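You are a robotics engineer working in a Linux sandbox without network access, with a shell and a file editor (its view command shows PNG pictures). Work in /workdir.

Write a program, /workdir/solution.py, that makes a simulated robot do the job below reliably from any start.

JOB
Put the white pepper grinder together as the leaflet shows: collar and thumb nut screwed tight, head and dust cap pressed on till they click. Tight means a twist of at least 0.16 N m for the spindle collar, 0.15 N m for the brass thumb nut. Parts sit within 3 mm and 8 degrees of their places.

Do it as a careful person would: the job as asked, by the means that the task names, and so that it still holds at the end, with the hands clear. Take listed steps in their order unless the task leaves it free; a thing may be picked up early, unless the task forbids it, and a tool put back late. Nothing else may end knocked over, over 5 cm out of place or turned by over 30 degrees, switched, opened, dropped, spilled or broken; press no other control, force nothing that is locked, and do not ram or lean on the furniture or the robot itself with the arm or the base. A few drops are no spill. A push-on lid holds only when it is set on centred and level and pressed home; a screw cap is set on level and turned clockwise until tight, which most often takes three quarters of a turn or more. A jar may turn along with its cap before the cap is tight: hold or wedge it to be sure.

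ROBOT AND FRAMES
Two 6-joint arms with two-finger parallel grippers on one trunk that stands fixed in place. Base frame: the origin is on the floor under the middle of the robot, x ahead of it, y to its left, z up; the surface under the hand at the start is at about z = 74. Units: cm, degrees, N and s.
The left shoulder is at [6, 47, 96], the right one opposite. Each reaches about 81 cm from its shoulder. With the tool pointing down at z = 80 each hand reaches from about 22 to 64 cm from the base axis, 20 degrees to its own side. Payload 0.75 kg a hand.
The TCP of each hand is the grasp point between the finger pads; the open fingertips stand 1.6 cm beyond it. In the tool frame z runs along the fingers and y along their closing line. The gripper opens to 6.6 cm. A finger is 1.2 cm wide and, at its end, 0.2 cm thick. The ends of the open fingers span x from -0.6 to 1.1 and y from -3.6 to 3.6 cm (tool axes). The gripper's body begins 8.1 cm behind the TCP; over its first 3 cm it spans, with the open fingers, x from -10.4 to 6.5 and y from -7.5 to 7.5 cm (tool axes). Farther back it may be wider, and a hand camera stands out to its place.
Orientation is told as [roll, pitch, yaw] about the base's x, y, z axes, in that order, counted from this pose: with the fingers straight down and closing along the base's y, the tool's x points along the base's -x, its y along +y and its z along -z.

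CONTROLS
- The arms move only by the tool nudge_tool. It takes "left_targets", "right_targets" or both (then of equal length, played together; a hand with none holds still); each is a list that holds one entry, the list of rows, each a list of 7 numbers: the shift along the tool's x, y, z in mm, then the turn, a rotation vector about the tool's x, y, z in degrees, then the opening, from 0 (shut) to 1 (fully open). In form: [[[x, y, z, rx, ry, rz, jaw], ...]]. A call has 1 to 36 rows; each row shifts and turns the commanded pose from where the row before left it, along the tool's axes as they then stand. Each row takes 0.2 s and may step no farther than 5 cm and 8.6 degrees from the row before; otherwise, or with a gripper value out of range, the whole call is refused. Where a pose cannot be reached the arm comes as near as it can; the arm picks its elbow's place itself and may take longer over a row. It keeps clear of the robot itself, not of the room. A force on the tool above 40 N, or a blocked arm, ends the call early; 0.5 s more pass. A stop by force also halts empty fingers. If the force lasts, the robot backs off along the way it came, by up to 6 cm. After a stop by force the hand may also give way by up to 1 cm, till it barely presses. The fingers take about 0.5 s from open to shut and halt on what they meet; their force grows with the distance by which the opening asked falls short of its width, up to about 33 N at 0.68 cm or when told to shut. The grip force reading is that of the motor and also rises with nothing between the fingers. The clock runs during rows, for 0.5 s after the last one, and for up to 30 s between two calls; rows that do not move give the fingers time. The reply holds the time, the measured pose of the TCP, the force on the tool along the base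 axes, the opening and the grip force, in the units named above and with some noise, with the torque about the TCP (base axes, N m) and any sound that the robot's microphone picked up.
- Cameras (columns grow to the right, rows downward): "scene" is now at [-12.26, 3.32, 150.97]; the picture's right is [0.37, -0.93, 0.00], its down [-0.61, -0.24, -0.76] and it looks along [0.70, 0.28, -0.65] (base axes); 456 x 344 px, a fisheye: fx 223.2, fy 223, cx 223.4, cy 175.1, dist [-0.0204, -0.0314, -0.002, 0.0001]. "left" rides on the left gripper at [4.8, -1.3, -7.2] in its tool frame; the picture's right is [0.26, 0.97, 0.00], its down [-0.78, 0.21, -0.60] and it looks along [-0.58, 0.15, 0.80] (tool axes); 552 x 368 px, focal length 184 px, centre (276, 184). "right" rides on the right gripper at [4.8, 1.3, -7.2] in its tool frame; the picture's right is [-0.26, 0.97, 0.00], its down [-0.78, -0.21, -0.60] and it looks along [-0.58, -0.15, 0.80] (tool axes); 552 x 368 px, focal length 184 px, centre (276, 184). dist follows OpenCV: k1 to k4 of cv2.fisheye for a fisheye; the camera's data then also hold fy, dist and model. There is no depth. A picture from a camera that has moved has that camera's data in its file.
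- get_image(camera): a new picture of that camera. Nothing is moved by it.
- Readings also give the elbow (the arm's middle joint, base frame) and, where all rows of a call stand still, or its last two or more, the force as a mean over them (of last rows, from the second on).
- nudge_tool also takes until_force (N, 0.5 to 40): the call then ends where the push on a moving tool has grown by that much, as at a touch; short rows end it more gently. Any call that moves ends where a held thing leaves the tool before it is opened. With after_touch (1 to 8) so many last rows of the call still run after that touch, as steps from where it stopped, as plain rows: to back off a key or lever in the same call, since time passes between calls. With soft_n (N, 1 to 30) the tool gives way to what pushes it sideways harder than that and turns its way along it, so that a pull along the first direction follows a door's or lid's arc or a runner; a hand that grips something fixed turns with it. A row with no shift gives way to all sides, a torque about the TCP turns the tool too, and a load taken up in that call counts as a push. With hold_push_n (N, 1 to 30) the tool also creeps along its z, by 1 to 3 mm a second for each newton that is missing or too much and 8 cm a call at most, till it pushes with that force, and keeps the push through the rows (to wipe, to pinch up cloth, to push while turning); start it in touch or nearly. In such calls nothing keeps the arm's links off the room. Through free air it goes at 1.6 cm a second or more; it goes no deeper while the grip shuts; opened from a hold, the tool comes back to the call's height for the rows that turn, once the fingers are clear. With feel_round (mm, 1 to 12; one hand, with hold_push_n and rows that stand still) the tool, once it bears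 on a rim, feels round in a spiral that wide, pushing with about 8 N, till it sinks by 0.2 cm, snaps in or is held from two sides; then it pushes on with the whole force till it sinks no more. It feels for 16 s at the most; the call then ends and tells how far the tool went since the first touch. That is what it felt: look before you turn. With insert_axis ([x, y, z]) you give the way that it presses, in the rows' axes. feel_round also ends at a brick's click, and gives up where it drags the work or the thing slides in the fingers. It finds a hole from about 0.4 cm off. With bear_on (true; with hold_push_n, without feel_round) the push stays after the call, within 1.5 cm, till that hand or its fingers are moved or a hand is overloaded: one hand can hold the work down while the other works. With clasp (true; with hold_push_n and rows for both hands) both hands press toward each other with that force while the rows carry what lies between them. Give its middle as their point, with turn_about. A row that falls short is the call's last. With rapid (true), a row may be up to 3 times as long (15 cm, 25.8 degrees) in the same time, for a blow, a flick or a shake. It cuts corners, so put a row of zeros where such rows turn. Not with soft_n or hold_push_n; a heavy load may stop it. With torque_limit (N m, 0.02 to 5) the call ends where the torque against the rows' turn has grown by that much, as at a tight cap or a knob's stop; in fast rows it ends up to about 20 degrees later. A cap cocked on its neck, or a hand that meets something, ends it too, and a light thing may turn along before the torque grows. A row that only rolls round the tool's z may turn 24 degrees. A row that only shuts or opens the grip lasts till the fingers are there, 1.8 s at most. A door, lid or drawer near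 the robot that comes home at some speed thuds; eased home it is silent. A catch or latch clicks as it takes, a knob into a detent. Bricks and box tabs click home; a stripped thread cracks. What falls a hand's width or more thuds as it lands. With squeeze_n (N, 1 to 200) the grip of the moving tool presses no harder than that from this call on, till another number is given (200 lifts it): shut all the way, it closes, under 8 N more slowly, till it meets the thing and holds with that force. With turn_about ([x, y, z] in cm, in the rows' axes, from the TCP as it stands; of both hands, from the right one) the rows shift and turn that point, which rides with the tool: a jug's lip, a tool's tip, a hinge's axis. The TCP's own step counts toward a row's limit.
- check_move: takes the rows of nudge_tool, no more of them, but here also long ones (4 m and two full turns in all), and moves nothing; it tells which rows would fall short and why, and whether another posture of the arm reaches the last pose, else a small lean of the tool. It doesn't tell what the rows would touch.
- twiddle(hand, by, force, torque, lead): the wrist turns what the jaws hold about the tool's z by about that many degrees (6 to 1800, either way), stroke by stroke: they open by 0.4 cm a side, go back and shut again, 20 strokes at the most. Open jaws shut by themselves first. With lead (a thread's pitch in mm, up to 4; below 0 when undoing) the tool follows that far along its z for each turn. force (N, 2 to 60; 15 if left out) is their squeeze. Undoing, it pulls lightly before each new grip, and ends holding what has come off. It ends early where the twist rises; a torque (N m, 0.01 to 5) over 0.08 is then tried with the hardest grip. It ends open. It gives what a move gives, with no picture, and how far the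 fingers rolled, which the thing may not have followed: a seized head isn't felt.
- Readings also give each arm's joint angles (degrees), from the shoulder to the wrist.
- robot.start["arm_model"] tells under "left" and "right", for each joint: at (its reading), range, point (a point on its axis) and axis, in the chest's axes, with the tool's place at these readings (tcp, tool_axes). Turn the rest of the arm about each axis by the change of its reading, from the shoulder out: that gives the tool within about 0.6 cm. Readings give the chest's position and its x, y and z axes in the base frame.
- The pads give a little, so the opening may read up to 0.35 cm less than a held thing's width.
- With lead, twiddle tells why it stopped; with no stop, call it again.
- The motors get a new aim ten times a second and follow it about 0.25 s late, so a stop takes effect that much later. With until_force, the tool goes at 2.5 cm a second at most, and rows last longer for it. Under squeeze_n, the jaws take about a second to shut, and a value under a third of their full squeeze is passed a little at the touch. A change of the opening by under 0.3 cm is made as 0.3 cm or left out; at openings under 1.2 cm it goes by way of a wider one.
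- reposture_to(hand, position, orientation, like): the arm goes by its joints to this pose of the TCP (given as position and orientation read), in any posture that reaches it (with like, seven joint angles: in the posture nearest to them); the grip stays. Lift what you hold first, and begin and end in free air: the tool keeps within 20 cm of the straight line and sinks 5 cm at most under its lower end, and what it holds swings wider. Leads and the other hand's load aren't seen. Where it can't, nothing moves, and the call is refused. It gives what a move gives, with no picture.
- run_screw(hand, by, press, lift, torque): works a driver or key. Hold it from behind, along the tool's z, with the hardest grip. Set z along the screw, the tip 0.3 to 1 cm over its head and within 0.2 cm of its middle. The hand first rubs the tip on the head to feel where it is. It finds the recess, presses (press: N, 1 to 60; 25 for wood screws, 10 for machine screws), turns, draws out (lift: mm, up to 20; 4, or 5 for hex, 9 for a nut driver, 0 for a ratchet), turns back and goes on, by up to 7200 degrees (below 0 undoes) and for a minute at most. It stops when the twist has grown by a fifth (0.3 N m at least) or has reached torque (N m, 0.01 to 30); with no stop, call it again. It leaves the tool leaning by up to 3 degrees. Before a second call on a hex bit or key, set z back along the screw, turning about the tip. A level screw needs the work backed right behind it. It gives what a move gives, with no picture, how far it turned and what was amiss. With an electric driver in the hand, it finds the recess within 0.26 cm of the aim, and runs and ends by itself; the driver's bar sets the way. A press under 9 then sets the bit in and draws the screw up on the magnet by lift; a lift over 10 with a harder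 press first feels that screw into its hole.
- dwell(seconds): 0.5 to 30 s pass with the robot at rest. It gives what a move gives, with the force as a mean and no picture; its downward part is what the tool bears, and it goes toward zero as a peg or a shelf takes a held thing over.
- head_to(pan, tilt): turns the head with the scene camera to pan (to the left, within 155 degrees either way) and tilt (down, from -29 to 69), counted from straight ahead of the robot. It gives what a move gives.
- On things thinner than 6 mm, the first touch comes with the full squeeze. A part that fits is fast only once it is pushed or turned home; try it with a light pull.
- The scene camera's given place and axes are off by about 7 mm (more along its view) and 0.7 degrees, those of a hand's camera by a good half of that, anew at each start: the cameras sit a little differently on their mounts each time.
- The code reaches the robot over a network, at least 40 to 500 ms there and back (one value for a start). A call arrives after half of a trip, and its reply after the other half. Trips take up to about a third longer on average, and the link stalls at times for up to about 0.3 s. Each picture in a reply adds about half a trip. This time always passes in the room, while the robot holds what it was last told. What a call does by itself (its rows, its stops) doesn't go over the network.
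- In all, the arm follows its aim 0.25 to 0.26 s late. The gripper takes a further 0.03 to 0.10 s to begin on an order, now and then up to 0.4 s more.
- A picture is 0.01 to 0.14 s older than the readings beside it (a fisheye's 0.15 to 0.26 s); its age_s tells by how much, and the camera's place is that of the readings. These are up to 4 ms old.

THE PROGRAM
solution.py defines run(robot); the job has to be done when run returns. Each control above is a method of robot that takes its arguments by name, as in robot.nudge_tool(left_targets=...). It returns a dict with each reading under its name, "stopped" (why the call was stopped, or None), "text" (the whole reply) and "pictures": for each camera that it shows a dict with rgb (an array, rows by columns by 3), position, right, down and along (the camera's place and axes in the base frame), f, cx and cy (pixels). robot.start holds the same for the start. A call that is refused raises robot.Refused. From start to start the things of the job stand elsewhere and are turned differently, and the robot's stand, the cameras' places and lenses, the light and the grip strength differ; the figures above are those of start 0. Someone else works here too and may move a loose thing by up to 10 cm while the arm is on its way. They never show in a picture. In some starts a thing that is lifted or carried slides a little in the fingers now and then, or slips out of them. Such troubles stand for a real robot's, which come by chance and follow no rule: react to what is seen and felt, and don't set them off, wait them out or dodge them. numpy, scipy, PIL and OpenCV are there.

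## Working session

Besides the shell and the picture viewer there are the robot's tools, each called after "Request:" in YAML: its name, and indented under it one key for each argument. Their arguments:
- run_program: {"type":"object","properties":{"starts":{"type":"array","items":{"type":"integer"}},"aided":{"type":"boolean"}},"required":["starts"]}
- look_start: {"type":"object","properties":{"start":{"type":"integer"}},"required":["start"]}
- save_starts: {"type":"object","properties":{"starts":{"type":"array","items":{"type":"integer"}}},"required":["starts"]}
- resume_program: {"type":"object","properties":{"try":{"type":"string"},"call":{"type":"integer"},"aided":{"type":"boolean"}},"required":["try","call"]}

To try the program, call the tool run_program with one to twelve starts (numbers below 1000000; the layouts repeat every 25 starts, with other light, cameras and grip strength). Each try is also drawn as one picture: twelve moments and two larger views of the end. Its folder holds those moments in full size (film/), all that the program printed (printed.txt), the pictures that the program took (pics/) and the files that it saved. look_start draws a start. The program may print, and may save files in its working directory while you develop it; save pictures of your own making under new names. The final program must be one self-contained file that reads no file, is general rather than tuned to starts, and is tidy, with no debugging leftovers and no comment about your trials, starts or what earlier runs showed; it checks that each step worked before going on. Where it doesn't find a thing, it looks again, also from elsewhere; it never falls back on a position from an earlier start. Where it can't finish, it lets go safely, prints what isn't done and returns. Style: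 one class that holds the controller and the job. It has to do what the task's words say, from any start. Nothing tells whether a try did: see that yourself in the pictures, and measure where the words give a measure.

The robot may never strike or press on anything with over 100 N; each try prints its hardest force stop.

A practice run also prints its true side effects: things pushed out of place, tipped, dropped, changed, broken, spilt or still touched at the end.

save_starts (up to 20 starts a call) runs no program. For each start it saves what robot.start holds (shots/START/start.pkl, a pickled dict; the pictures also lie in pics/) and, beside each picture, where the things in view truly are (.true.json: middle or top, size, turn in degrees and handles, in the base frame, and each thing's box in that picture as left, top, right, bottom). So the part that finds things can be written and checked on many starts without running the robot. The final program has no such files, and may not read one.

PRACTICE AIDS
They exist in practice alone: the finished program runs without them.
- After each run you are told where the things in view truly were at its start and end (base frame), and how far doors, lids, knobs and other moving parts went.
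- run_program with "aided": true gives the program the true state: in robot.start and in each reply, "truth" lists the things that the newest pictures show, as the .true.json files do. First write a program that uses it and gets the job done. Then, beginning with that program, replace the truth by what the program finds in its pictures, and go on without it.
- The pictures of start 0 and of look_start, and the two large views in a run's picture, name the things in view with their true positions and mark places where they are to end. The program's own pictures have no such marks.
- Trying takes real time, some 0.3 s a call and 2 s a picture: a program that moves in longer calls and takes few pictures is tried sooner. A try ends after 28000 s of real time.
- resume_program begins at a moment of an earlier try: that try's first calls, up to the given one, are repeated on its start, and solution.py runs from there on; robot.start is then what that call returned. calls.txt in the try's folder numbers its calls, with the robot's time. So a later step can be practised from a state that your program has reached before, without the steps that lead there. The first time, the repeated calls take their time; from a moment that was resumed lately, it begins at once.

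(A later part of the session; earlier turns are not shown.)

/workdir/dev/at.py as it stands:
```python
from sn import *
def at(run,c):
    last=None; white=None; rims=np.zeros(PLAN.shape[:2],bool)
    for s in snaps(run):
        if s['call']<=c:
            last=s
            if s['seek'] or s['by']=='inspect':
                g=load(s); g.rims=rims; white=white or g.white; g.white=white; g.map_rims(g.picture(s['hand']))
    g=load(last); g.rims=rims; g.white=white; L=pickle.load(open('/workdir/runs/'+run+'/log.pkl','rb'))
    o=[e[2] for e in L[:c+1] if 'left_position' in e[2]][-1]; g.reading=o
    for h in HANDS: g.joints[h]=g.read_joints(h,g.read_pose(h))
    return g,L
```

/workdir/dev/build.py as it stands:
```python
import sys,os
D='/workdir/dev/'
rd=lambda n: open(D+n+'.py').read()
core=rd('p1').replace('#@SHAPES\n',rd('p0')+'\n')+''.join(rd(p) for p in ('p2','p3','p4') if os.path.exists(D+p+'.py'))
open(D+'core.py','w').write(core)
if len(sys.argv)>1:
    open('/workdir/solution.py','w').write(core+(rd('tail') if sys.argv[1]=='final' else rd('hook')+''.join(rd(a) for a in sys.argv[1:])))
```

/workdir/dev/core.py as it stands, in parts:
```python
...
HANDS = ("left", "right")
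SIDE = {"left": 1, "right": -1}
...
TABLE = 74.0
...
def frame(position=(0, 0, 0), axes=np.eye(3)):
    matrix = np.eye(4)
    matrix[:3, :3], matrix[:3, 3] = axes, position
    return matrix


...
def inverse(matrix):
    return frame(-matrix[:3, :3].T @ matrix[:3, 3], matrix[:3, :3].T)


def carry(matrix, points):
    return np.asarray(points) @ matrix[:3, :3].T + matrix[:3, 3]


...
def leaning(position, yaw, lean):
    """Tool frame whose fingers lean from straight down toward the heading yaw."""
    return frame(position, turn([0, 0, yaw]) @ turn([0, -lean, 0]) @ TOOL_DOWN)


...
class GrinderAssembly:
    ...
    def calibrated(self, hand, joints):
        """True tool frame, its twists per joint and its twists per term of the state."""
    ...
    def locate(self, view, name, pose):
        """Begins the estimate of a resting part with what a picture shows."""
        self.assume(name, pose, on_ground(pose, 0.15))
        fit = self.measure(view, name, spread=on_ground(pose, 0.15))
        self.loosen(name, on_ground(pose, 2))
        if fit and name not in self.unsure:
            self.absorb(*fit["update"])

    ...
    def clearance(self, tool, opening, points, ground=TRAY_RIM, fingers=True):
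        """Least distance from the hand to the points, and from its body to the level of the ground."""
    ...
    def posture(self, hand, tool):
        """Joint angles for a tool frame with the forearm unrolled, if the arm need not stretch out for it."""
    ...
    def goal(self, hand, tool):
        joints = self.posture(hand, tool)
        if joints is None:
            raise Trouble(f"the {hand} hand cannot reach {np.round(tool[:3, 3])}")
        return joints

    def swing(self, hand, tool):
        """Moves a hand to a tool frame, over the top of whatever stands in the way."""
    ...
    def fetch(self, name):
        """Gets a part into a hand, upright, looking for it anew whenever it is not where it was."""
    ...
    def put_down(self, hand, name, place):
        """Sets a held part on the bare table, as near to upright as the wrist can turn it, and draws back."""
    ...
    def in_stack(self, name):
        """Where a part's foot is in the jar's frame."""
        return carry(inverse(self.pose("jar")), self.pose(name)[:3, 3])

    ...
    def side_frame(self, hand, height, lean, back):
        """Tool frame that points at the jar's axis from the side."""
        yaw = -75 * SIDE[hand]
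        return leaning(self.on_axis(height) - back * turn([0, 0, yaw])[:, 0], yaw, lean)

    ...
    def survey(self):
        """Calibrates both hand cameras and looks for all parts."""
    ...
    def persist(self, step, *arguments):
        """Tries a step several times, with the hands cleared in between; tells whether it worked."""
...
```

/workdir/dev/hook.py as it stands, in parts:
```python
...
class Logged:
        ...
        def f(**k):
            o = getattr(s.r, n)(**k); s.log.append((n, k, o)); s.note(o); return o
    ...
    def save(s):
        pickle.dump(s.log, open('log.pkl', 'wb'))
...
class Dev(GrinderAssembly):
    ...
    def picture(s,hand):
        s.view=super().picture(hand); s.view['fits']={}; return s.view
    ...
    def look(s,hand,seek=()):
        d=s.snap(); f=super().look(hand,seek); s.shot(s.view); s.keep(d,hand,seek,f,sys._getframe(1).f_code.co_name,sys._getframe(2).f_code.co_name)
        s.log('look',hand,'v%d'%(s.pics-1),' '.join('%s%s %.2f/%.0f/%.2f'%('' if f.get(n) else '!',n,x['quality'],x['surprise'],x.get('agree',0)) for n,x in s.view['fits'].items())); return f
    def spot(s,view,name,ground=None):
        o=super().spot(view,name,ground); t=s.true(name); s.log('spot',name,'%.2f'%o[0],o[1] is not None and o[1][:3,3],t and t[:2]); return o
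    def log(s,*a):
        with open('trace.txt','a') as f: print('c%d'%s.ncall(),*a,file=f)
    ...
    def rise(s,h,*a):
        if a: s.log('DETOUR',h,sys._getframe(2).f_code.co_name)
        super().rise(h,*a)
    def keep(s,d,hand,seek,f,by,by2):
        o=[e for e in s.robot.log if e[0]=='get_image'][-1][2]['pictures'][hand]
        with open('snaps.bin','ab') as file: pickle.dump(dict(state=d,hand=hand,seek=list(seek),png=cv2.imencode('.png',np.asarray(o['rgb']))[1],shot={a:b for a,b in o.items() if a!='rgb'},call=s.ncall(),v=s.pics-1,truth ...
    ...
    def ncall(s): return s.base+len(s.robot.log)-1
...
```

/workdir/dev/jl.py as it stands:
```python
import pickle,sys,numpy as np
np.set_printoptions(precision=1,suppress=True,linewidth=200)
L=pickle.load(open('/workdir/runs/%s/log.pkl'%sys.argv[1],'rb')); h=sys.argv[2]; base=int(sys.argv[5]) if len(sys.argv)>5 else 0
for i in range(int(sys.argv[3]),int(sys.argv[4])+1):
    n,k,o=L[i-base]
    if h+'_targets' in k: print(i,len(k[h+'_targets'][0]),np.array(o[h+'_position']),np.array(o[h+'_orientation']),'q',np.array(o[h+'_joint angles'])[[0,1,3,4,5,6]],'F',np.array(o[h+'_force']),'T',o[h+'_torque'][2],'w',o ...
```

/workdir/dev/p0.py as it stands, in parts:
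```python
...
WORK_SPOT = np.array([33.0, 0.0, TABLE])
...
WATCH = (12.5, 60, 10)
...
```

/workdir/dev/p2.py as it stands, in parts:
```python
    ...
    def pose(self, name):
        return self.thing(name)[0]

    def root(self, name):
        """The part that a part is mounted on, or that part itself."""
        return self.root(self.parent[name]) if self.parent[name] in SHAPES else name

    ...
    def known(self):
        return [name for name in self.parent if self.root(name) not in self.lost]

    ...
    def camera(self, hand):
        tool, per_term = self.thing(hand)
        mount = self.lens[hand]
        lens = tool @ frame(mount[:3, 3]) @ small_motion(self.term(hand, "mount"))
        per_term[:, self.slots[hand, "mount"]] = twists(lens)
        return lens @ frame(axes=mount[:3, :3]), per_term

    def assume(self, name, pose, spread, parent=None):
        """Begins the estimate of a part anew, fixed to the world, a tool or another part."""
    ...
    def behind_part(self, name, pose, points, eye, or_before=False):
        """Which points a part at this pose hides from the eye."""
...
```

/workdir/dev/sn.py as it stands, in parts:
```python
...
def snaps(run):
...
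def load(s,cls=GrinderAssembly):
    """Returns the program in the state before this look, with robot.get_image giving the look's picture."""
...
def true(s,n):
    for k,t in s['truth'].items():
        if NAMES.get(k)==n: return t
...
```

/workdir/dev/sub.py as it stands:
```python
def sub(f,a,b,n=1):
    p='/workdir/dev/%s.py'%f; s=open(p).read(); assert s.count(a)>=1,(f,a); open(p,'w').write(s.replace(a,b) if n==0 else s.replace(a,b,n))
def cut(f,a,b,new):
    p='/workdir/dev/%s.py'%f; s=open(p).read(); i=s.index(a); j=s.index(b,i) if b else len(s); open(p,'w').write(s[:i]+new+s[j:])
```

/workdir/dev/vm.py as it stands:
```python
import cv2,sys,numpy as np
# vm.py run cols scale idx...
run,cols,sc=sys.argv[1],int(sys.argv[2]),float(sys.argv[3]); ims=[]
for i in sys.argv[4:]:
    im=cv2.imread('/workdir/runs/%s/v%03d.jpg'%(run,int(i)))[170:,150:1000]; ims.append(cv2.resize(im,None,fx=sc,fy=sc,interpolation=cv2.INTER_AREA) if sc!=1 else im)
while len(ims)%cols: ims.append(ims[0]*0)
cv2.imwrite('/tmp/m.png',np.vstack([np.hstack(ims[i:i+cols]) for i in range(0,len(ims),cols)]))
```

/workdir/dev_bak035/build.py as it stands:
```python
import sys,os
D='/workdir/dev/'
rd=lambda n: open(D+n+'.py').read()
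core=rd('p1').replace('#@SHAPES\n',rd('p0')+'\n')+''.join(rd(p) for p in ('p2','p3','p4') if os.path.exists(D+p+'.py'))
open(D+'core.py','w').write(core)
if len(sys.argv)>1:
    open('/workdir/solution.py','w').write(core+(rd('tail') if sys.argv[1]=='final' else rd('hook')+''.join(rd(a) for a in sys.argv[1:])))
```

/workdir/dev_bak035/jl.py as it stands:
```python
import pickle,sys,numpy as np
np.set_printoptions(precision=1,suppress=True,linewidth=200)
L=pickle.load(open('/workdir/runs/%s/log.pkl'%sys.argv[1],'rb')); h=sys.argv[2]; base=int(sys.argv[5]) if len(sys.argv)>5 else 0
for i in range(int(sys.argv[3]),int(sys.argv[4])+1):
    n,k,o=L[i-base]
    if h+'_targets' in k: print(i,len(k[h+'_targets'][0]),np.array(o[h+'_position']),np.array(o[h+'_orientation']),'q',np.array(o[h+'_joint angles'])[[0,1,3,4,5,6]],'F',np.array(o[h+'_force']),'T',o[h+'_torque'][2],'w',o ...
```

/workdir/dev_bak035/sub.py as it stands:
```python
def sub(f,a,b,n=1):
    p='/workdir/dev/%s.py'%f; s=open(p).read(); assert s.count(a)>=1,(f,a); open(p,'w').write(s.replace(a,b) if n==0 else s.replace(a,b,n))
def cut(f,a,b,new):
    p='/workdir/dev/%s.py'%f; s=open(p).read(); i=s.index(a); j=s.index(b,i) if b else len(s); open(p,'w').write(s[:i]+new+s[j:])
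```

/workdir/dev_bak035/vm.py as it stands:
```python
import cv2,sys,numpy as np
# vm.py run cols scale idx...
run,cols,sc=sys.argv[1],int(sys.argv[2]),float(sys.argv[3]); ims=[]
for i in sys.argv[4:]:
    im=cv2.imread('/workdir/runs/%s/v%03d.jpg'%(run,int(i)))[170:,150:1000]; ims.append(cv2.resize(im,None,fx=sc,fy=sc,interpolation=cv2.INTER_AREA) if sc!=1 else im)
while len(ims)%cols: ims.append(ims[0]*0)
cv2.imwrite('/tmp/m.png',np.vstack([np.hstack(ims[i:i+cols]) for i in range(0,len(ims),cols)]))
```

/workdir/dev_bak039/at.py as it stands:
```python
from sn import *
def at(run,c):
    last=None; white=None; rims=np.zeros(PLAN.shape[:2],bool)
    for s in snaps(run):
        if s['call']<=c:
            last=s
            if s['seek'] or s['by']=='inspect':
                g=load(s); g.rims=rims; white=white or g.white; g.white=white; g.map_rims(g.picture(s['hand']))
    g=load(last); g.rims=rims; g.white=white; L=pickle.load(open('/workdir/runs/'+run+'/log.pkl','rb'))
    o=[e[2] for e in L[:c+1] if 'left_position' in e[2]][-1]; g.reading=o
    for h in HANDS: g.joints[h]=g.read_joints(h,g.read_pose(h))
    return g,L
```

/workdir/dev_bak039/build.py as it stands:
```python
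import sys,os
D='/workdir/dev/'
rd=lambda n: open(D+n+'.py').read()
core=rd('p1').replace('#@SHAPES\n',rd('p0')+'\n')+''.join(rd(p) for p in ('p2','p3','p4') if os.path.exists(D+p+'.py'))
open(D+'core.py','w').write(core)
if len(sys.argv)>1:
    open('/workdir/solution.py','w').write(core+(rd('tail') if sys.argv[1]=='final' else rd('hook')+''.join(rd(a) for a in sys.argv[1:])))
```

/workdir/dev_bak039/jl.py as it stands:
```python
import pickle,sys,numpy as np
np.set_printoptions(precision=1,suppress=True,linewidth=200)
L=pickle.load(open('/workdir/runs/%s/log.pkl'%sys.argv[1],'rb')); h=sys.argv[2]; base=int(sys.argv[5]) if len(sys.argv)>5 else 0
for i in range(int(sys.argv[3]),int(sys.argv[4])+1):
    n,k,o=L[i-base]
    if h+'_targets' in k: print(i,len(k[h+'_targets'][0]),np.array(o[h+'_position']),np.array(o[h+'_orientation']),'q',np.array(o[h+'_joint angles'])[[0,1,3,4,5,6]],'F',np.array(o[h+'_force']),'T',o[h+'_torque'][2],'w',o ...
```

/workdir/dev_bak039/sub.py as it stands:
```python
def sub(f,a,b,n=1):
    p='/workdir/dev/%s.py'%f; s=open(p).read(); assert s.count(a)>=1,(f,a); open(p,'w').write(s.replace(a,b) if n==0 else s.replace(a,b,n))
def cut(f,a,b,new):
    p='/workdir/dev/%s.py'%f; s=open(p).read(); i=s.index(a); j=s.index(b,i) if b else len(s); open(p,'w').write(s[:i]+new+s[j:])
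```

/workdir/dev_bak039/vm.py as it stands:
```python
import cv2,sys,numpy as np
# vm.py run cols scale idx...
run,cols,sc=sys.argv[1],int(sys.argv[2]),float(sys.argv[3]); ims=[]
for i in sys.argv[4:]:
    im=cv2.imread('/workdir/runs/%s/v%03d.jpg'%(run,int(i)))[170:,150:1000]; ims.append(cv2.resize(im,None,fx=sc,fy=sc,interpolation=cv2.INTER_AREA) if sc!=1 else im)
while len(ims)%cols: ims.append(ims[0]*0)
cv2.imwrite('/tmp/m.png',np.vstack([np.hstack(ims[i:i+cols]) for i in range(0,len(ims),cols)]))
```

```bash
cd /workdir && cat > /tmp/t.py <<'E'
from sn import *
class G(GrinderAssembly):
    def visible(self, view, name, pose, points, outline_only=False):
        seen=super().visible(view,name,pose,points,outline_only); cam=self.camera(view['hand'])[0]; P=carry(pose,points)
        if name in self.parent and self.root(name) in self.lost:
            for o in self.parent:
                if o!=name and self.root(o)==self.root(name) and seen.any():
                    seen[seen]=~self.behind_part(o,pose@inverse(self.pose(name))@self.pose(o),P[seen],cam[:3,3])
        return seen
for run,lo in (('039_start259',512),('039_start260',467),('039_start275',360),('039_start262',300)):
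    k=0
    for s in snaps(run):
        if s['call']>lo and 'jar' in s['seek'] and s['by']=='search':
            o=[]
            for C in (GrinderAssembly,G):
                g=load(s,C); v=g.picture(s['hand']); t=true(s,'jar'); d=np.linalg.norm(g.camera(s['hand'])[0][:2,3]-t['centre'][:2])
                mark=next((p for p in('head','collar') if g.parent.get(p)=='jar'),'jar'); sc,P=g.spot(v,mark,TABLE+g.in_stack(mark)[2]); o.append(sc)
            if sc>.1:
                g.locate(v,'jar',frame([*P[:2,3],TABLE])); g.picture=lambda h:v; f=g.look(s['hand'])
                print(run,s['v'],s['hand'],mark,'d %.0f'%d,np.round(o,2),'err %.1f'%np.linalg.norm(P[:2,3]-t['centre'][:2]),{k:x for k,x in f.items() if g.root(k)=='jar'})
            k+=1
            if k>20: break
E
PYTHONPATH=$PYTHONPATH:/workdir/dev python /tmp/t.py
```

```text
039_start259 161 left collar d 14 [0.21 0.27] err 0.4 {'cone': True, 'ring': True, 'collar': True, 'jar': True}
039_start259 168 left collar d 28 [0.15 0.34] err 0.4 {'ring': True, 'collar': True, 'jar': True}
039_start259 170 left collar d 21 [0.12 0.33] err 0.4 {'cone': True, 'ring': True, 'collar': True, 'jar': True}
039_start259 171 left collar d 10 [0.18 0.51] err 0.4 {'cone': True, 'ring': True, 'collar': True, 'jar': True}
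039_start260 137 right collar d 32 [0.11 0.13] err 50.2 {'cone': False, 'collar': False, 'jar': False}
039_start275 100 right collar d 16 [0.2  0.19] err 0.2 {'collar': True, 'jar': True}
039_start275 101 right collar d 16 [0.21 0.23] err 0.2 {'collar': True, 'jar': True}
039_start275 109 right collar d 16 [0.29 0.39] err 0.2 {'cone': True, 'collar': True, 'jar': True}
039_start275 110 right collar d 22 [0.35 0.36] err 0.1 {'cone': True, 'collar': True, 'jar': True}
039_start275 114 right collar d 37 [0.3  0.33] err 0.1 {}
039_start275 115 right collar d 37 [0.32 0.34] err 0.2 {}
039_start275 116 right collar d 38 [0.11 0.12] err 36.0 {}
039_start275 117 right collar d 38 [0.11 0.12] err 36.0 {}
039_start262 78 right collar d 10 [0.23 0.23] err 0.8 {'collar': True, 'spring': False, 'jar': True}
039_start262 79 right collar d 10 [0.24 0.23] err 0.8 {'collar': True, 'spring': False, 'jar': True}
039_start262 86 right collar d 21 [0.29 0.27] err 0.9 {'collar': True, 'spring': False, 'jar': True}
039_start262 87 right collar d 7 [0.17 0.17] err 0.8 {'collar': True, 'spring': False, 'jar': True}
039_start262 88 right collar d 15 [0.28 0.34] err 0.9 {'collar': True, 'spring': False, 'jar': True}
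039_start262 94 right collar d 35 [0.13 0.14] err 44.9 {}
039_start262 95 right collar d 35 [0.11 0.11] err 44.8 {}
```

```bash
cd /workdir && cat > /tmp/e.py <<'E'
from sub import sub,cut
sub('p2','''    def visible(self, view''','''    def occluders(self, name, pose):
        """Poses of the parts that may hide a part at this pose; a stack that is lost goes along with it."""
        poses = {other: self.pose(other) for other in self.known()}
        if name in self.parent and self.root(name) in self.lost:
            motion = pose @ inverse(self.pose(name))
            poses.update({other: motion @ self.pose(other) for other in self.parent if self.root(other) == self.root(name)})
        return {**poses, name: pose}

    def visible(self, view''')
sub('p2','''        for other in {name, *self.known()}:
            if seen.any():
                place = pose if other == name else self.pose(other)
''','''        for other, place in self.occluders(name, pose).items():
            if seen.any():
''')
sub('p3','LEAST_SCORE.get(mark, 0.27)','LEAST_SCORE.get(name, 0.27)')
E
PYTHONPATH=$PYTHONPATH:/workdir/dev python /tmp/e.py && python dev/build.py x37 && grep -n "LEAST_SCORE" dev/p*.py
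```

```text
dev/p0.py:66:LEAST_SCORE = {"jar": 0.16, "spring": 0.22}
dev/p3.py:60:        if score < (0.15 if name in self.unsure else LEAST_SCORE.get(name, 0.27)):
```

Request:
run_program:
  starts: [258,259,260,261,262,275]
  aided: true

```text
start 258: the program ran to its end; ended at 2312 s after 825 calls; force stops 0; side effects: none; picture: runs/040_start258/film.png
truly, at the start (base frame, cm): white pepper jar middle [57.3, -2.9, 78.8], turned -79.0 degrees; coil spring middle [52.8, 35.3, 74.9], turned 76.0 degrees; cone burr middle [60.5, 33.4, 75.2], turned 76.0 degrees; ring burr middle [58.5, 25.1, 75.5], turned 76.0 degrees; spindle collar middle [50.7, 27.0, 77.7], turned 76.0 degrees; grinder head middle [50.6, -17.0, 76.2], turned 93.0 degrees; brass thumb nut middle [55.0, -25.3, 75.1], turned 93.0 degrees; dust cap middle [59.1, -16.5, 75.9], turned 93.0 degrees; teal tray middle [55.6, 30.0, 74.7], turned -104.0 degrees; purple tray middle [54.8, -20.8, 74.7], turned -87.0 degrees
truly, at the end (base frame, cm): white pepper jar middle [28.5, -6.5, 76.4], turned -125.0 degrees; cone burr middle [60.5, 33.4, 75.2], turned 76.0 degrees; ring burr middle [58.5, 25.1, 75.5], turned 76.0 degrees; spindle collar middle [22.9, -2.4, 76.5], turned 54.0 degrees; grinder head middle [50.6, -17.0, 76.2], turned 93.0 degrees; brass thumb nut middle [55.0, -25.3, 75.1], turned 93.0 degrees; dust cap middle [59.1, -16.5, 75.9], turned 93.0 degrees; purple tray middle [54.8, -20.8, 74.7], turned -87.0 degrees; teal tray middle [55.6, 30.0, 74.7], turned -104.0 degrees; leaflet middle [81.7, 4.5, 87.3], turned -93.0 degrees
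the jar is not where it was
  at c71
collar [42.    3.05 74.  ] False True 69 167
spring None False True 236 32
the jar is not where it was
  at c303
the jar is nowhere to be seen
  at c433
the jar is nowhere to be seen
  at c562
the jar is nowhere to be seen
  at c691
the jar is nowhere to be seen
  at c820
cone [31.19 -9.33 74.  ] False False 297 528
collar:0.18 collar:0.34

start 259: the program ran to its end; ended at 1814 s after 867 calls; force stops 0; side effects: none; picture: runs/040_start259/film.png
truly, at the start (base frame, cm): white pepper jar middle [57.1, -0.7, 78.8], turned -96.0 degrees; cone burr middle [62.0, 36.8, 75.2], turned 65.0 degrees; ring burr middle [58.3, 29.1, 75.5], turned 65.0 degrees; spindle collar middle [51.1, 32.6, 77.7], turned 65.0 degrees; grinder head middle [52.0, -12.9, 76.2], turned 92.0 degrees; brass thumb nut middle [56.4, -21.2, 75.1], turned 92.0 degrees; dust cap middle [60.5, -12.5, 75.9], turned 92.0 degrees; purple tray middle [56.2, -16.7, 74.7], turned -88.0 degrees; teal tray middle [56.4, 34.5, 74.7], turned -115.0 degrees
truly, at the end (base frame, cm): white pepper jar middle [33.4, 0.0, 78.8], turned -84.0 degrees; spindle collar middle [33.4, 0.0, 85.7], turned 48.0 degrees; grinder head middle [33.4, 0.0, 86.1], turned 107.0 degrees; dust cap middle [33.4, 0.0, 88.5], turned 123.0 degrees; purple tray middle [56.2, -16.7, 74.7], turned -88.0 degrees; teal tray middle [56.4, 34.5, 74.7], turned -115.0 degrees
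collar [31.79  0.88 74.  ] True True 86 111
the jar is not where it was
  at c227
spring [36.09  3.93 74.  ] False True 225 68
cone None False True 293 32
the jar is not where it was
  at c360
ring [35.09  2.15 74.  ] False True 354 96
the jar is not where it was
  at c498
head [28.52 -2.22 74.  ] True True 492 96
nut None False True 588 159
the jar is not where it was
  at c784
cap [28.59 -2.36 74.  ] False True 778 89
collar:0.28 head:snap15 nut:0.37 cap:snap7

start 260: the program ran to its end; ended at 1824 s after 799 calls; force stops 0; side effects: none; picture: runs/040_start260/film.png
truly, at the start (base frame, cm): white pepper jar middle [61.0, 8.2, 78.8], turned 67.0 degrees; coil spring middle [52.7, 36.4, 74.9], turned 82.0 degrees; cone burr middle [60.6, 35.3, 75.2], turned 82.0 degrees; ring burr middle [59.4, 26.9, 75.5], turned 82.0 degrees; spindle collar middle [51.5, 28.0, 77.7], turned 82.0 degrees; grinder head middle [52.3, -9.6, 76.2], turned 73.0 degrees; brass thumb nut middle [53.7, -18.9, 75.1], turned 73.0 degrees; dust cap middle [60.5, -12.1, 75.9], turned 73.0 degrees; purple tray middle [55.0, -14.6, 74.7], turned -107.0 degrees; teal tray middle [56.0, 31.4, 74.7], turned -98.0 degrees
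truly, at the end (base frame, cm): white pepper jar middle [33.0, -3.1, 78.8], turned 46.0 degrees; spindle collar middle [33.0, -3.1, 85.7], turned 28.0 degrees; grinder head middle [33.0, -3.1, 86.1], turned 111.0 degrees; dust cap middle [33.0, -3.1, 88.5], turned 101.0 degrees; purple tray middle [55.0, -14.6, 74.7], turned -107.0 degrees; teal tray middle [56.0, 31.4, 74.7], turned -98.0 degrees
the jar is not where it was
  at c91
collar [34.99  2.24 74.  ] True True 85 154
the jar is not where it was
  at c273
spring [35.23 -2.01 74.  ] False True 267 75
cone None False True 342 33
ring None False True 375 35
the jar is not where it was
  at c465
head [32.57  4.98 74.  ] True True 455 90
nut None False True 545 160
cap [32.95 -3.   74.  ] False True 735 64
collar:0.29 head:snap20 nut:0.34 cap:snap15

start 261: the program ran to its end; ended at 1684 s after 589 calls; force stops 0; side effects: none; picture: runs/040_start261/film.png
truly, at the start (base frame, cm): white pepper jar middle [58.5, 12.7, 78.8], turned 124.0 degrees; coil spring middle [55.0, 38.8, 74.9], turned 68.0 degrees; cone burr middle [62.4, 35.8, 75.2], turned 68.0 degrees; ring burr middle [59.3, 27.9, 75.5], turned 68.0 degrees; spindle collar middle [51.8, 30.9, 77.7], turned 68.0 degrees; grinder head middle [52.0, -13.4, 76.2], turned 96.0 degrees; brass thumb nut middle [56.9, -21.5, 75.1], turned 96.0 degrees; dust cap middle [60.5, -12.6, 75.9], turned 96.0 degrees; purple tray middle [56.4, -17.0, 74.7], turned -84.0 degrees
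truly, at the end (base frame, cm): white pepper jar middle [37.8, -27.7, 76.5], turned 73.0 degrees; cone burr middle [62.4, 35.8, 75.2], turned 68.0 degrees; ring burr middle [59.3, 27.9, 75.5], turned 68.0 degrees; spindle collar middle [44.7, 23.3, 75.7], turned 142.0 degrees; grinder head middle [52.1, -13.4, 76.2], turned 96.0 degrees; brass thumb nut middle [57.0, -21.5, 75.1], turned 96.0 degrees; dust cap middle [60.6, -12.6, 75.9], turned 96.0 degrees; purple tray middle [56.7, -17.0, 74.7], turned -85.0 degrees; teal tray middle [57.0, 33.1, 74.7], turned -112.0 degrees; leaflet middle [82.3, 9.7, 87.3], turned -90.0 degrees
the jar is not where it was
  at c100
the collar has slipped out of the hand
  at c200
the jar is nowhere to be seen
  at c328
the jar is nowhere to be seen
  at c456
the jar is nowhere to be seen
  at c584
collar [30.76 -9.23 74.  ] False False 72 517

start 262: the program ran to its end; ended at 1868 s after 878 calls; force stops 0; side effects: none; picture: runs/040_start262/film.png
truly, at the start (base frame, cm): white pepper jar middle [62.0, 6.7, 78.8], turned 139.0 degrees; coil spring middle [51.8, 28.9, 74.9], turned 88.0 degrees; cone burr middle [59.8, 28.7, 75.2], turned 88.0 degrees; ring burr middle [59.5, 20.2, 75.5], turned 88.0 degrees; spindle collar middle [51.5, 20.4, 77.7], turned 88.0 degrees; grinder head middle [51.6, -23.2, 76.2], turned 91.0 degrees; brass thumb nut middle [55.8, -31.6, 75.1], turned 91.0 degrees; dust cap middle [60.1, -23.0, 75.9], turned 91.0 degrees; teal tray middle [55.7, 24.3, 74.7], turned -92.0 degrees
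truly, at the end (base frame, cm): white pepper jar middle [32.9, -1.1, 78.8], turned 119.0 degrees; spindle collar middle [32.9, -1.1, 85.7], turned 46.0 degrees; grinder head middle [32.9, -1.1, 86.2], turned 123.0 degrees; dust cap middle [32.9, -1.1, 88.5], turned 126.0 degrees; purple tray middle [55.7, -27.1, 74.7], turned -89.0 degrees; teal tray middle [55.7, 24.3, 74.7], turned -92.0 degrees; leaflet middle [81.3, -6.8, 87.3], turned -89.0 degrees
collar [30.13 -0.88 74.  ] True True 82 120
the jar is not where it was
  at c253
spring [30.25 -4.17 74.  ] True True 247 86
cone [30.65 -1.86 74.  ] True True 375 32
ring None False True 407 68
head [31.74 -0.81 74.  ] False True 504 57
nut None False True 561 155
the jar is not where it was
  at c774
cap [27.34  7.63 74.  ] True True 768 110
collar:0.29 head:snap24 nut:0.29 cap:snap8

start 275: the program ran to its end; ended at 1971 s after 894 calls; force stops 0; side effects: none; picture: runs/040_start275/film.png
truly, at the start (base frame, cm): white pepper jar middle [47.6, -5.7, 78.8], turned 24.0 degrees; coil spring middle [54.1, 26.9, 74.9], turned 74.0 degrees; cone burr middle [61.8, 24.7, 75.2], turned 74.0 degrees; ring burr middle [59.4, 16.5, 75.5], turned 74.0 degrees; spindle collar middle [51.8, 18.7, 77.7], turned 74.0 degrees; grinder head middle [54.3, -23.6, 76.2], turned 105.0 degrees; brass thumb nut middle [60.3, -30.8, 75.1], turned 105.0 degrees; dust cap middle [62.5, -21.4, 75.9], turned 105.0 degrees; teal tray middle [56.7, 21.4, 74.7], turned -106.0 degrees; purple tray middle [59.2, -26.4, 74.7], turned -75.0 degrees
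truly, at the end (base frame, cm): white pepper jar middle [33.2, 0.2, 78.8], turned 52.0 degrees; spindle collar middle [33.2, 0.2, 85.7], turned 37.0 degrees; grinder head middle [33.2, 0.2, 86.1], turned 136.0 degrees; dust cap middle [33.2, 0.2, 88.5], turned 140.0 degrees; purple tray middle [59.2, -26.4, 74.7], turned -75.0 degrees; teal tray middle [56.7, 21.4, 74.7], turned -106.0 degrees
the jar is not where it was
  at c82
collar [37.95  4.95 74.  ] True True 80 148
spring None False True 228 39
cone None False True 267 39
the jar is not where it was
  at c340
ring [39.16 -3.32 74.  ] False True 338 79
the jar is not where it was
  at c449
head [23.73  2.1  74.  ] False True 443 106
the jar is not where it was
  at c579
nut [35.28  6.62 74.  ] False True 577 190
the jar is not where it was
  at c805
cap [32.59 -9.49 74.  ] False True 799 94
collar:0.38 head:snap28 nut:0.33 cap:snap17
```

```bash
cd /workdir && awk '/SHOVED/{f++} f>=2' runs/040_start258/trace.txt | head -10 | cut -c1-170; echo; awk '/SHOVED/{f=1} f' runs/040_start261/trace.txt | head -64 | cut -c1-170
```

```text
c297 === SHOVED [31.19 -9.33 74.  ] False
c297 === FIT cone
c297 grip ('left', 'cone') [-14.12  20.     3.8 ]
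c298 spot collar 0.08 [ 68.75 -19.31  82.38] (array([31.4, -8.9, 82.3]), 0)
c298 look right v79 !collar 0.00/0/0.00 head 0.70/1/0.74 nut 0.74/0/0.65 cap 0.80/0/0.80 !jar 0.00/0/0.00
c301 look right v80 !collar 0.29/5/0.22 !spring 0.44/2/-0.03 !jar 0.00/0/0.00
c302 look right v81 collar 0.30/4/0.19 !spring 0.55/2/-0.02 !jar 0.02/0/0.00
c303 look right v82 collar 0.33/4/0.22 !spring 0.40/1/-0.02 !jar 0.04/0/0.00
c303 TROUBLE in fit ('cone',)
c309 === FIT cone

c72 === SHOVED [30.76 -9.23 74.  ] False
c72 === FIT collar
c72 grip ('left', 'collar') [-34.24  20.     6.6 ]
c73 spot jar 0.00 [ 52.3  -19.66  74.  ] (array([31.4, -9.2, 74. ]), 0)
c73 look right v16 head 0.69/2/0.75 nut 0.80/1/0.61 !jar 0.05/1/0.00
c76 look right v17 head 0.54/2/0.50 !jar 0.14/3/0.00
c77 look right v18 head 0.52/0/0.52 jar 0.18/1/0.00
c77 grip ('left', 'collar') [-34.2  20.    6.6]
c77 grip ('left', 'collar') [-34.2  20.    6.6]
c79 look left v19 collar 0.57/1/0.56 ring 0.81/0/0.76 cone 0.86/0/0.69 spring 0.44/1/0.36
c79 grip ('left', 'collar') [-34.17  20.     6.6 ]
c81 look left v20 collar 0.60/0/0.58 ring 0.80/0/0.76 spring 0.47/1/0.36
c83 look left v21 collar 0.57/0/0.57 ring 0.71/0/0.67 spring 0.42/1/0.41
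c88 look left v22 collar 0.46/2/0.49 ring 0.70/1/0.58 spring 0.41/1/0.43
c89 take left collar True 4.86 31.1 [51.53 31.19 74.43] (array([51.8, 30.9, 74.4]), 0)
c93 look right v23 head 0.48/0/0.51 !collar 0.44/1/0.15 jar 0.15/1/0.00
c95 look left v24 collar 0.46/0/0.60 ring 0.83/0/0.81 !jar 0.03/2/0.00
c96 look right v25 head 0.51/0/0.49 collar 0.61/1/0.40 jar 0.14/1/0.00
c97 look left v26 collar 0.47/0/0.60 ring 0.85/3/0.81 !jar 0.08/7/0.00
c98 look right v27 head 0.59/0/0.54 collar 0.60/2/0.38 jar 0.18/1/0.00
c99 look left v28 collar 0.47/0/0.60 ring 0.83/7/0.82 !jar 0.08/3/0.00
c100 look right v29 head 0.61/0/0.54 collar 0.53/5/0.37 jar 0.18/0/0.00
c100 TROUBLE in fit ('collar',)
c105 === FIT collar
c107 spot jar 0.00 False (array([ 37.8, -27.7,  73.2]), 90)
c107 look left v30 collar 0.50/0/0.60
c109 spot jar 0.00 False (array([ 37.8, -27.7,  73.2]), 90)
c109 look left v31 collar 0.43/0/0.59 cone 0.84/0/0.63 spring 0.57/0/0.30
c112 spot jar 0.06 [ 75.49 -13.53  74.  ] (array([ 37.8, -27.7,  73.2]), 90)
c112 look right v32 nut 0.78/0/0.63 head 0.67/1/0.75 cap 0.75/0/0.69
c115 spot jar 0.01 [ 41.83 -21.77  74.  ] (array([ 37.8, -27.7,  73.2]), 90)
c115 look left v33 collar 0.48/0/0.60 ring 0.83/1/0.84
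c118 spot jar 0.00 [ 54.82 -18.43  74.  ] (array([ 37.8, -27.7,  73.2]), 90)
c118 look right v34 head 0.63/1/0.66 nut 0.75/0/0.70 cap 0.84/0/0.84
c121 spot jar 0.00 False (array([ 37.8, -27.7,  73.2]), 90)
c121 look left v35 collar 0.40/0/0.54 ring 0.78/1/0.69 spring 0.49/1/0.41
c124 spot jar 0.00 [ 54.85 -26.01  74.  ] (array([ 37.8, -27.7,  73.2]), 90)
c124 look right v36 nut 0.73/1/0.67 head 0.71/1/0.77 cap 0.72/0/0.82
c127 spot jar 0.00 False (array([ 37.8, -27.7,  73.2]), 90)
c127 look left v37 collar 0.47/0/0.58
c130 spot jar 0.06 [ 36.39 -27.41  74.  ] (array([ 37.8, -27.7,  73.2]), 90)
c130 look right v38 head 0.69/1/0.69
c133 spot jar 0.00 False (array([ 37.8, -27.7,  73.2]), 90)
c133 look left v39 collar 0.50/0/0.59
c136 spot jar 0.00 [ 50.   -21.68  74.  ] (array([ 37.8, -27.7,  73.2]), 90)
c136 look right v40 
c139 spot jar 0.01 [ 55.01 -13.96  74.  ] (array([ 37.8, -27.7,  73.2]), 90)
c139 look left v41 collar 0.47/0/0.59
c142 spot jar 0.01 [ 76.28 -13.13  74.  ] (array([ 37.8, -27.7,  73.2]), 90)
c142 look right v42 cap 0.83/0/0.85
c145 spot jar 0.00 False (array([ 37.8, -27.7,  73.2]), 90)
c145 look left v43 !collar 0.36/16/0.55
c148 spot jar 0.05 [ 34.85 -27.81  74.  ] (array([ 37.8, -27.7,  73.2]), 90)
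c148 look right v44 
c151 spot jar 0.00 False (array([ 37.8, -27.7,  73.2]), 90)
c151 look left v45 !collar 0.17/6/0.16
c154 spot jar 0.05 [ 36.05 -30.23  74.  ] (array([ 37.8, -27.7,  73.2]), 90)
c154 look right v46 
c157 spot jar 0.00 False (array([ 37.8, -27.7,  73.2]), 90)
c157 look left v47 !collar 0.14/2/0.13 cone 0.85/0/0.78 ring 0.86/0/0.79
c160 spot jar 0.00 False (array([ 37.8, -27.7,  73.2]), 90)
c160 look right v48 
c163 spot jar 0.00 False (array([ 37.8, -27.7,  73.2]), 90)
c163 look left v49 !collar 0.19/12/0.22
```

```bash
cd /workdir && python dev/vm.py 040_start261 2 0.55 16 && cp /tmp/m.png /tmp/m1.png && python dev/vm.py 040_start258 2 0.55 79 && python -c "
import cv2,numpy as np
a,b=cv2.imread('/tmp/m1.png'),cv2.imread('/tmp/m.png'); w=a.shape[1]//2; cv2.imwrite('/tmp/m.png',np.hstack([a[:,:w],b[:,:w]]))"; python dev/jl.py 040_start261 right 70 105; python - <<'E'
import pickle,numpy as np
L=pickle.load(open('/workdir/runs/040_start261/log.pkl','rb'))
for i in range(99,107):
    n,k,o=L[i]; t=[t for t in o.get('truth') or [] if 'jar' in t['name']]
    print(i,n,[x for x in k if 'targ' in x],t and (t[0]['centre'],t[0]['tilt']),[l for l in o['text'].split('\n') if 'heard' in l])
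E
```

```text
70 14 [ 27.3 -12.9  88.2] [ -2.9 -48.1  62.1] q [ 57.9   3.1 140.5  -1.2 -11.8  -1.7] F [ 4.6 10.2 -7.2] T -0.05 w 6.57 
72 3 [ 39.9 -19.   92.7] [ -2.7 -15.2  33.3] q [ 41.8  10.9 103.5  -6.3  51.1  12.1] F [-8.9 -7.1 -1.4] T -0.02 w 6.57 
75 3 [29.2 -9.4 86.1] [ -2.9 -59.3  81. ] q [ 46.9  17.2 135.1 -46.4 -37.3  21.3] F [2.2 2.1 4.8] T -0.03 w 6.57 
103 3 [28.9 -9.6 85.6] [ -1.8 -58.7  80.1] q [ 47.   17.8 135.4 -46.5 -37.4  21.4] F [-0.7 -1.   3.2] T 0.01 w 6.57 
105 3 [ 40.2 -19.1  93.1] [ -3.  -15.8  32.6] q [ 41.6  10.7 103.1  -7.   51.3  13.1] F [ 0.8  0.6 -6.8] T 0.03 w 6.57 
99 get_image [] ([31.4, -9.2, 78.8], 0) []
100 get_image [] ([31.4, -9.2, 78.8], 0) []
101 reposture_to [] ([31.4, -9.2, 78.8], 0) []
102 reposture_to [] ([31.4, -9.2, 78.8], 0) []
103 nudge_tool ['right_targets'] ([31.4, -9.2, 78.8], 0) []
104 reposture_to [] ([39.6, -21.6, 76.5], 90) []
105 nudge_tool ['right_targets'] ([37.8, -27.7, 76.5], 90) []
106 nudge_tool ['left_targets'] ([37.8, -27.7, 76.5], 90) []
```

View /tmp/m.png

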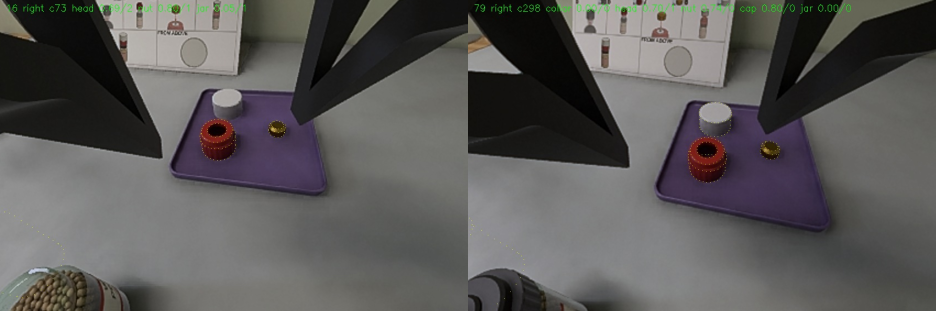

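```bash
cd /workdir && cat > /tmp/t.py <<'E'
from at import *
g,L=at('040_start261',76); g.assume('jar',frame(WORK_SPOT),[0]*6)
P=np.mgrid[-12.5:12.6:.5,-12.5:12.6:.5].reshape(2,-1).T; P=P[np.linalg.norm(P,axis=1)<12.5]; P=np.c_[P,np.full(len(P),9.7)]+WORK_SPOT
for h in HANDS:
    park=g.goal(h,leaning([40,19*SIDE[h],93],-30*SIDE[h],15)); st=g.goal(h,g.side_frame(h,*WATCH))
    def cl(a,b): return np.array([g.clearance(g.calibrated(h,q)[0],6.6,P,TABLE) for q in np.linspace(a,b,9)]).round(1)
    print(h,st.round(),'park->station',cl(park,st))
    for pre in ((20,20,15),(20,35,13),(22,30,14),(20,45,14),(20,60,10),(22,45,15)):
        q=g.posture(h,g.side_frame(h,*pre))
        print('  ',pre,q is not None and q.round(),q is not None and (cl(park,q).min(),cl(q,st)))
E
PYTHONPATH=$PYTHONPATH:/workdir/dev python /tmp/t.py
```

```text
left [ 46.  17. 134. -46. -36.  24.] park->station [8.4 6.9 5.5 4.1 2.4 1.5 1.1 0.8 1. ]
   (20, 20, 15) [ 51.   2. 114.  10.  47. -31.] (np.float64(8.2), array([9.1, 6.5, 4.6, 3.3, 2.4, 1.8, 1.4, 1.1, 1. ]))
   (20, 35, 13) [ 49.  -0. 122.  29.  31. -49.] (np.float64(7.9), array([8.4, 6.2, 4.6, 3.5, 2.8, 2.3, 1.6, 1.4, 1. ]))
   (22, 30, 14) [ 49.  -2. 118.  19.  39. -39.] (np.float64(8.4), array([10.6,  8. ,  6.2,  4.8,  3.7,  2.9,  1.9,  1.5,  1. ]))
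   (20, 45, 14) [ 54.  -5. 133.  18.   9. -21.] (np.float64(7.7), array([8.4, 7.3, 6.4, 5.6, 4.6, 3.6, 2.7, 2. , 1. ]))
   (20, 60, 10) [ 46.   4. 132. -67. -27.  49.] (np.float64(8.1), array([8.2, 7.3, 6.3, 5.4, 4.5, 3.7, 2.9, 2. , 1. ]))
   (22, 45, 15) [ 44.  -7. 130.  52.  27. -72.] (np.float64(8.3), array([10.7,  7.9,  6.1,  5. ,  3.9,  2.8,  2.3,  1.7,  1. ]))
right [ 47.  17. 135. -47. -37.  22.] park->station [8.4 6.8 5.4 3.9 2.3 1.4 1.  0.9 1. ]
   (20, 20, 15) [ 51.   1. 115.   8.  46. -31.] (np.float64(8.2), array([9.1, 6.5, 4.6, 3.3, 2.3, 1.7, 1.3, 1. , 1. ]))
   (20, 35, 13) [ 49.  -1. 122.  27.  30. -49.] (np.float64(7.9), array([8.4, 6.2, 4.6, 3.5, 2.8, 2.2, 1.6, 1.4, 1. ]))
   (22, 30, 14) [ 50.  -3. 119.  17.  39. -39.] (np.float64(8.4), array([10.6,  8. ,  6.1,  4.7,  3.7,  2.8,  1.9,  1.5,  1. ]))
   (20, 45, 14) [ 55.  -6. 133.  14.   8. -20.] (np.float64(7.7), array([8.4, 7.3, 6.4, 5.5, 4.7, 3.6, 2.7, 2. , 1. ]))
   (20, 60, 10) [ 47.   3. 133. -67. -27.  46.] (np.float64(7.9), array([8.2, 7.3, 6.3, 5.4, 4.5, 3.7, 2.9, 2. , 1. ]))
   (22, 45, 15) [ 45.  -8. 131.  51.  26. -74.] (np.float64(8.3), array([10.7,  7.9,  6.1,  5. ,  3.9,  2.8,  2.2,  1.7,  1. ]))
```

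```bash
cd /workdir && cat > /tmp/e.py <<'E'
from sub import sub,cut
sub('p4','''            self.park(hand)
            self.look(hand, seek=["jar"])
''','''            self.park(hand)
            self.swing(hand, self.side_frame(hand, *LOOKOUT))
            self.look(hand, seek=["jar"])
''')
sub('p4','"""Stations a hand so that its camera sees the stack from the side."""','"""Stations a hand so that its camera sees the stack from the side, after a look whether the way is free."""')
sub('p0','''# Height, lean and distance of the hand that watches the stack.
WATCH = (12.5, 60, 10)''','''# Height, lean and distance of a hand that looks for the stack, and of one that watches it.
LOOKOUT = (20, 20, 15)
WATCH = (12.5, 60, 10)''')
sub('p3','def rise(self, hand, height=86)','def rise(self, hand, height=90)')
E
PYTHONPATH=$PYTHONPATH:/workdir/dev python /tmp/e.py && cat > dev/x38.py <<'E'
import zlib
class X(Dev):
    """Puts the jar toward the watching hand while the program believes it is there."""
    def shove(s,side):
        obstacles=s.obstacles('jar')
        while 1:
            a=s.rng.normal(side*1.8,.6); p=WORK_SPOT+s.rng.uniform(4,10)*np.array([np.cos(a),np.sin(a),0])
            if np.linalg.norm(obstacles[:,:2]-p[:2],axis=1).min()>3.3: break
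        h=s.fetch('jar'); s.put_down(h,'jar',p); s.park(h)
        s.assume('jar',frame(WORK_SPOT),[.05,.05,.02,.1,.1,0]); return p
    blind=False
    def look(s,h,seek=()):
        if s.blind and sys._getframe(1).f_code.co_name=='watch': s.blind=False; return {}
        return super().look(h,seek)
def run(robot):
    r = Logged(robot); g = X(r)
    g.rng=np.random.default_rng(zlib.crc32(np.asarray(r.start['pictures']['left']['rgb']).tobytes()))
    try:
        g.survey(); g.persist(g.fit,'jar'); g.done.append('jar')
        for n in ['collar','spring','cone']:
            shoved=g.shove(-np.sign(g.pose(n)[1,3])); g.log('=== SHOVED',shoved); g.blind=n=='collar'
            c0=g.ncall(); ok=g.persist(g.fit,n); print(n,shoved,ok,c0,g.ncall()-c0)
            if not ok: break
            g.done.append(n)
    finally:
        r.log=[(n,k,{a:b for a,b in o.items() if a!='pictures'} if i>40 else o) for i,(n,k,o) in enumerate(r.log)]; r.save()
        print(*getattr(g,'notes',[]))
PATIENCE=1400
E
python dev/build.py x38
```

```text
(no output)
```

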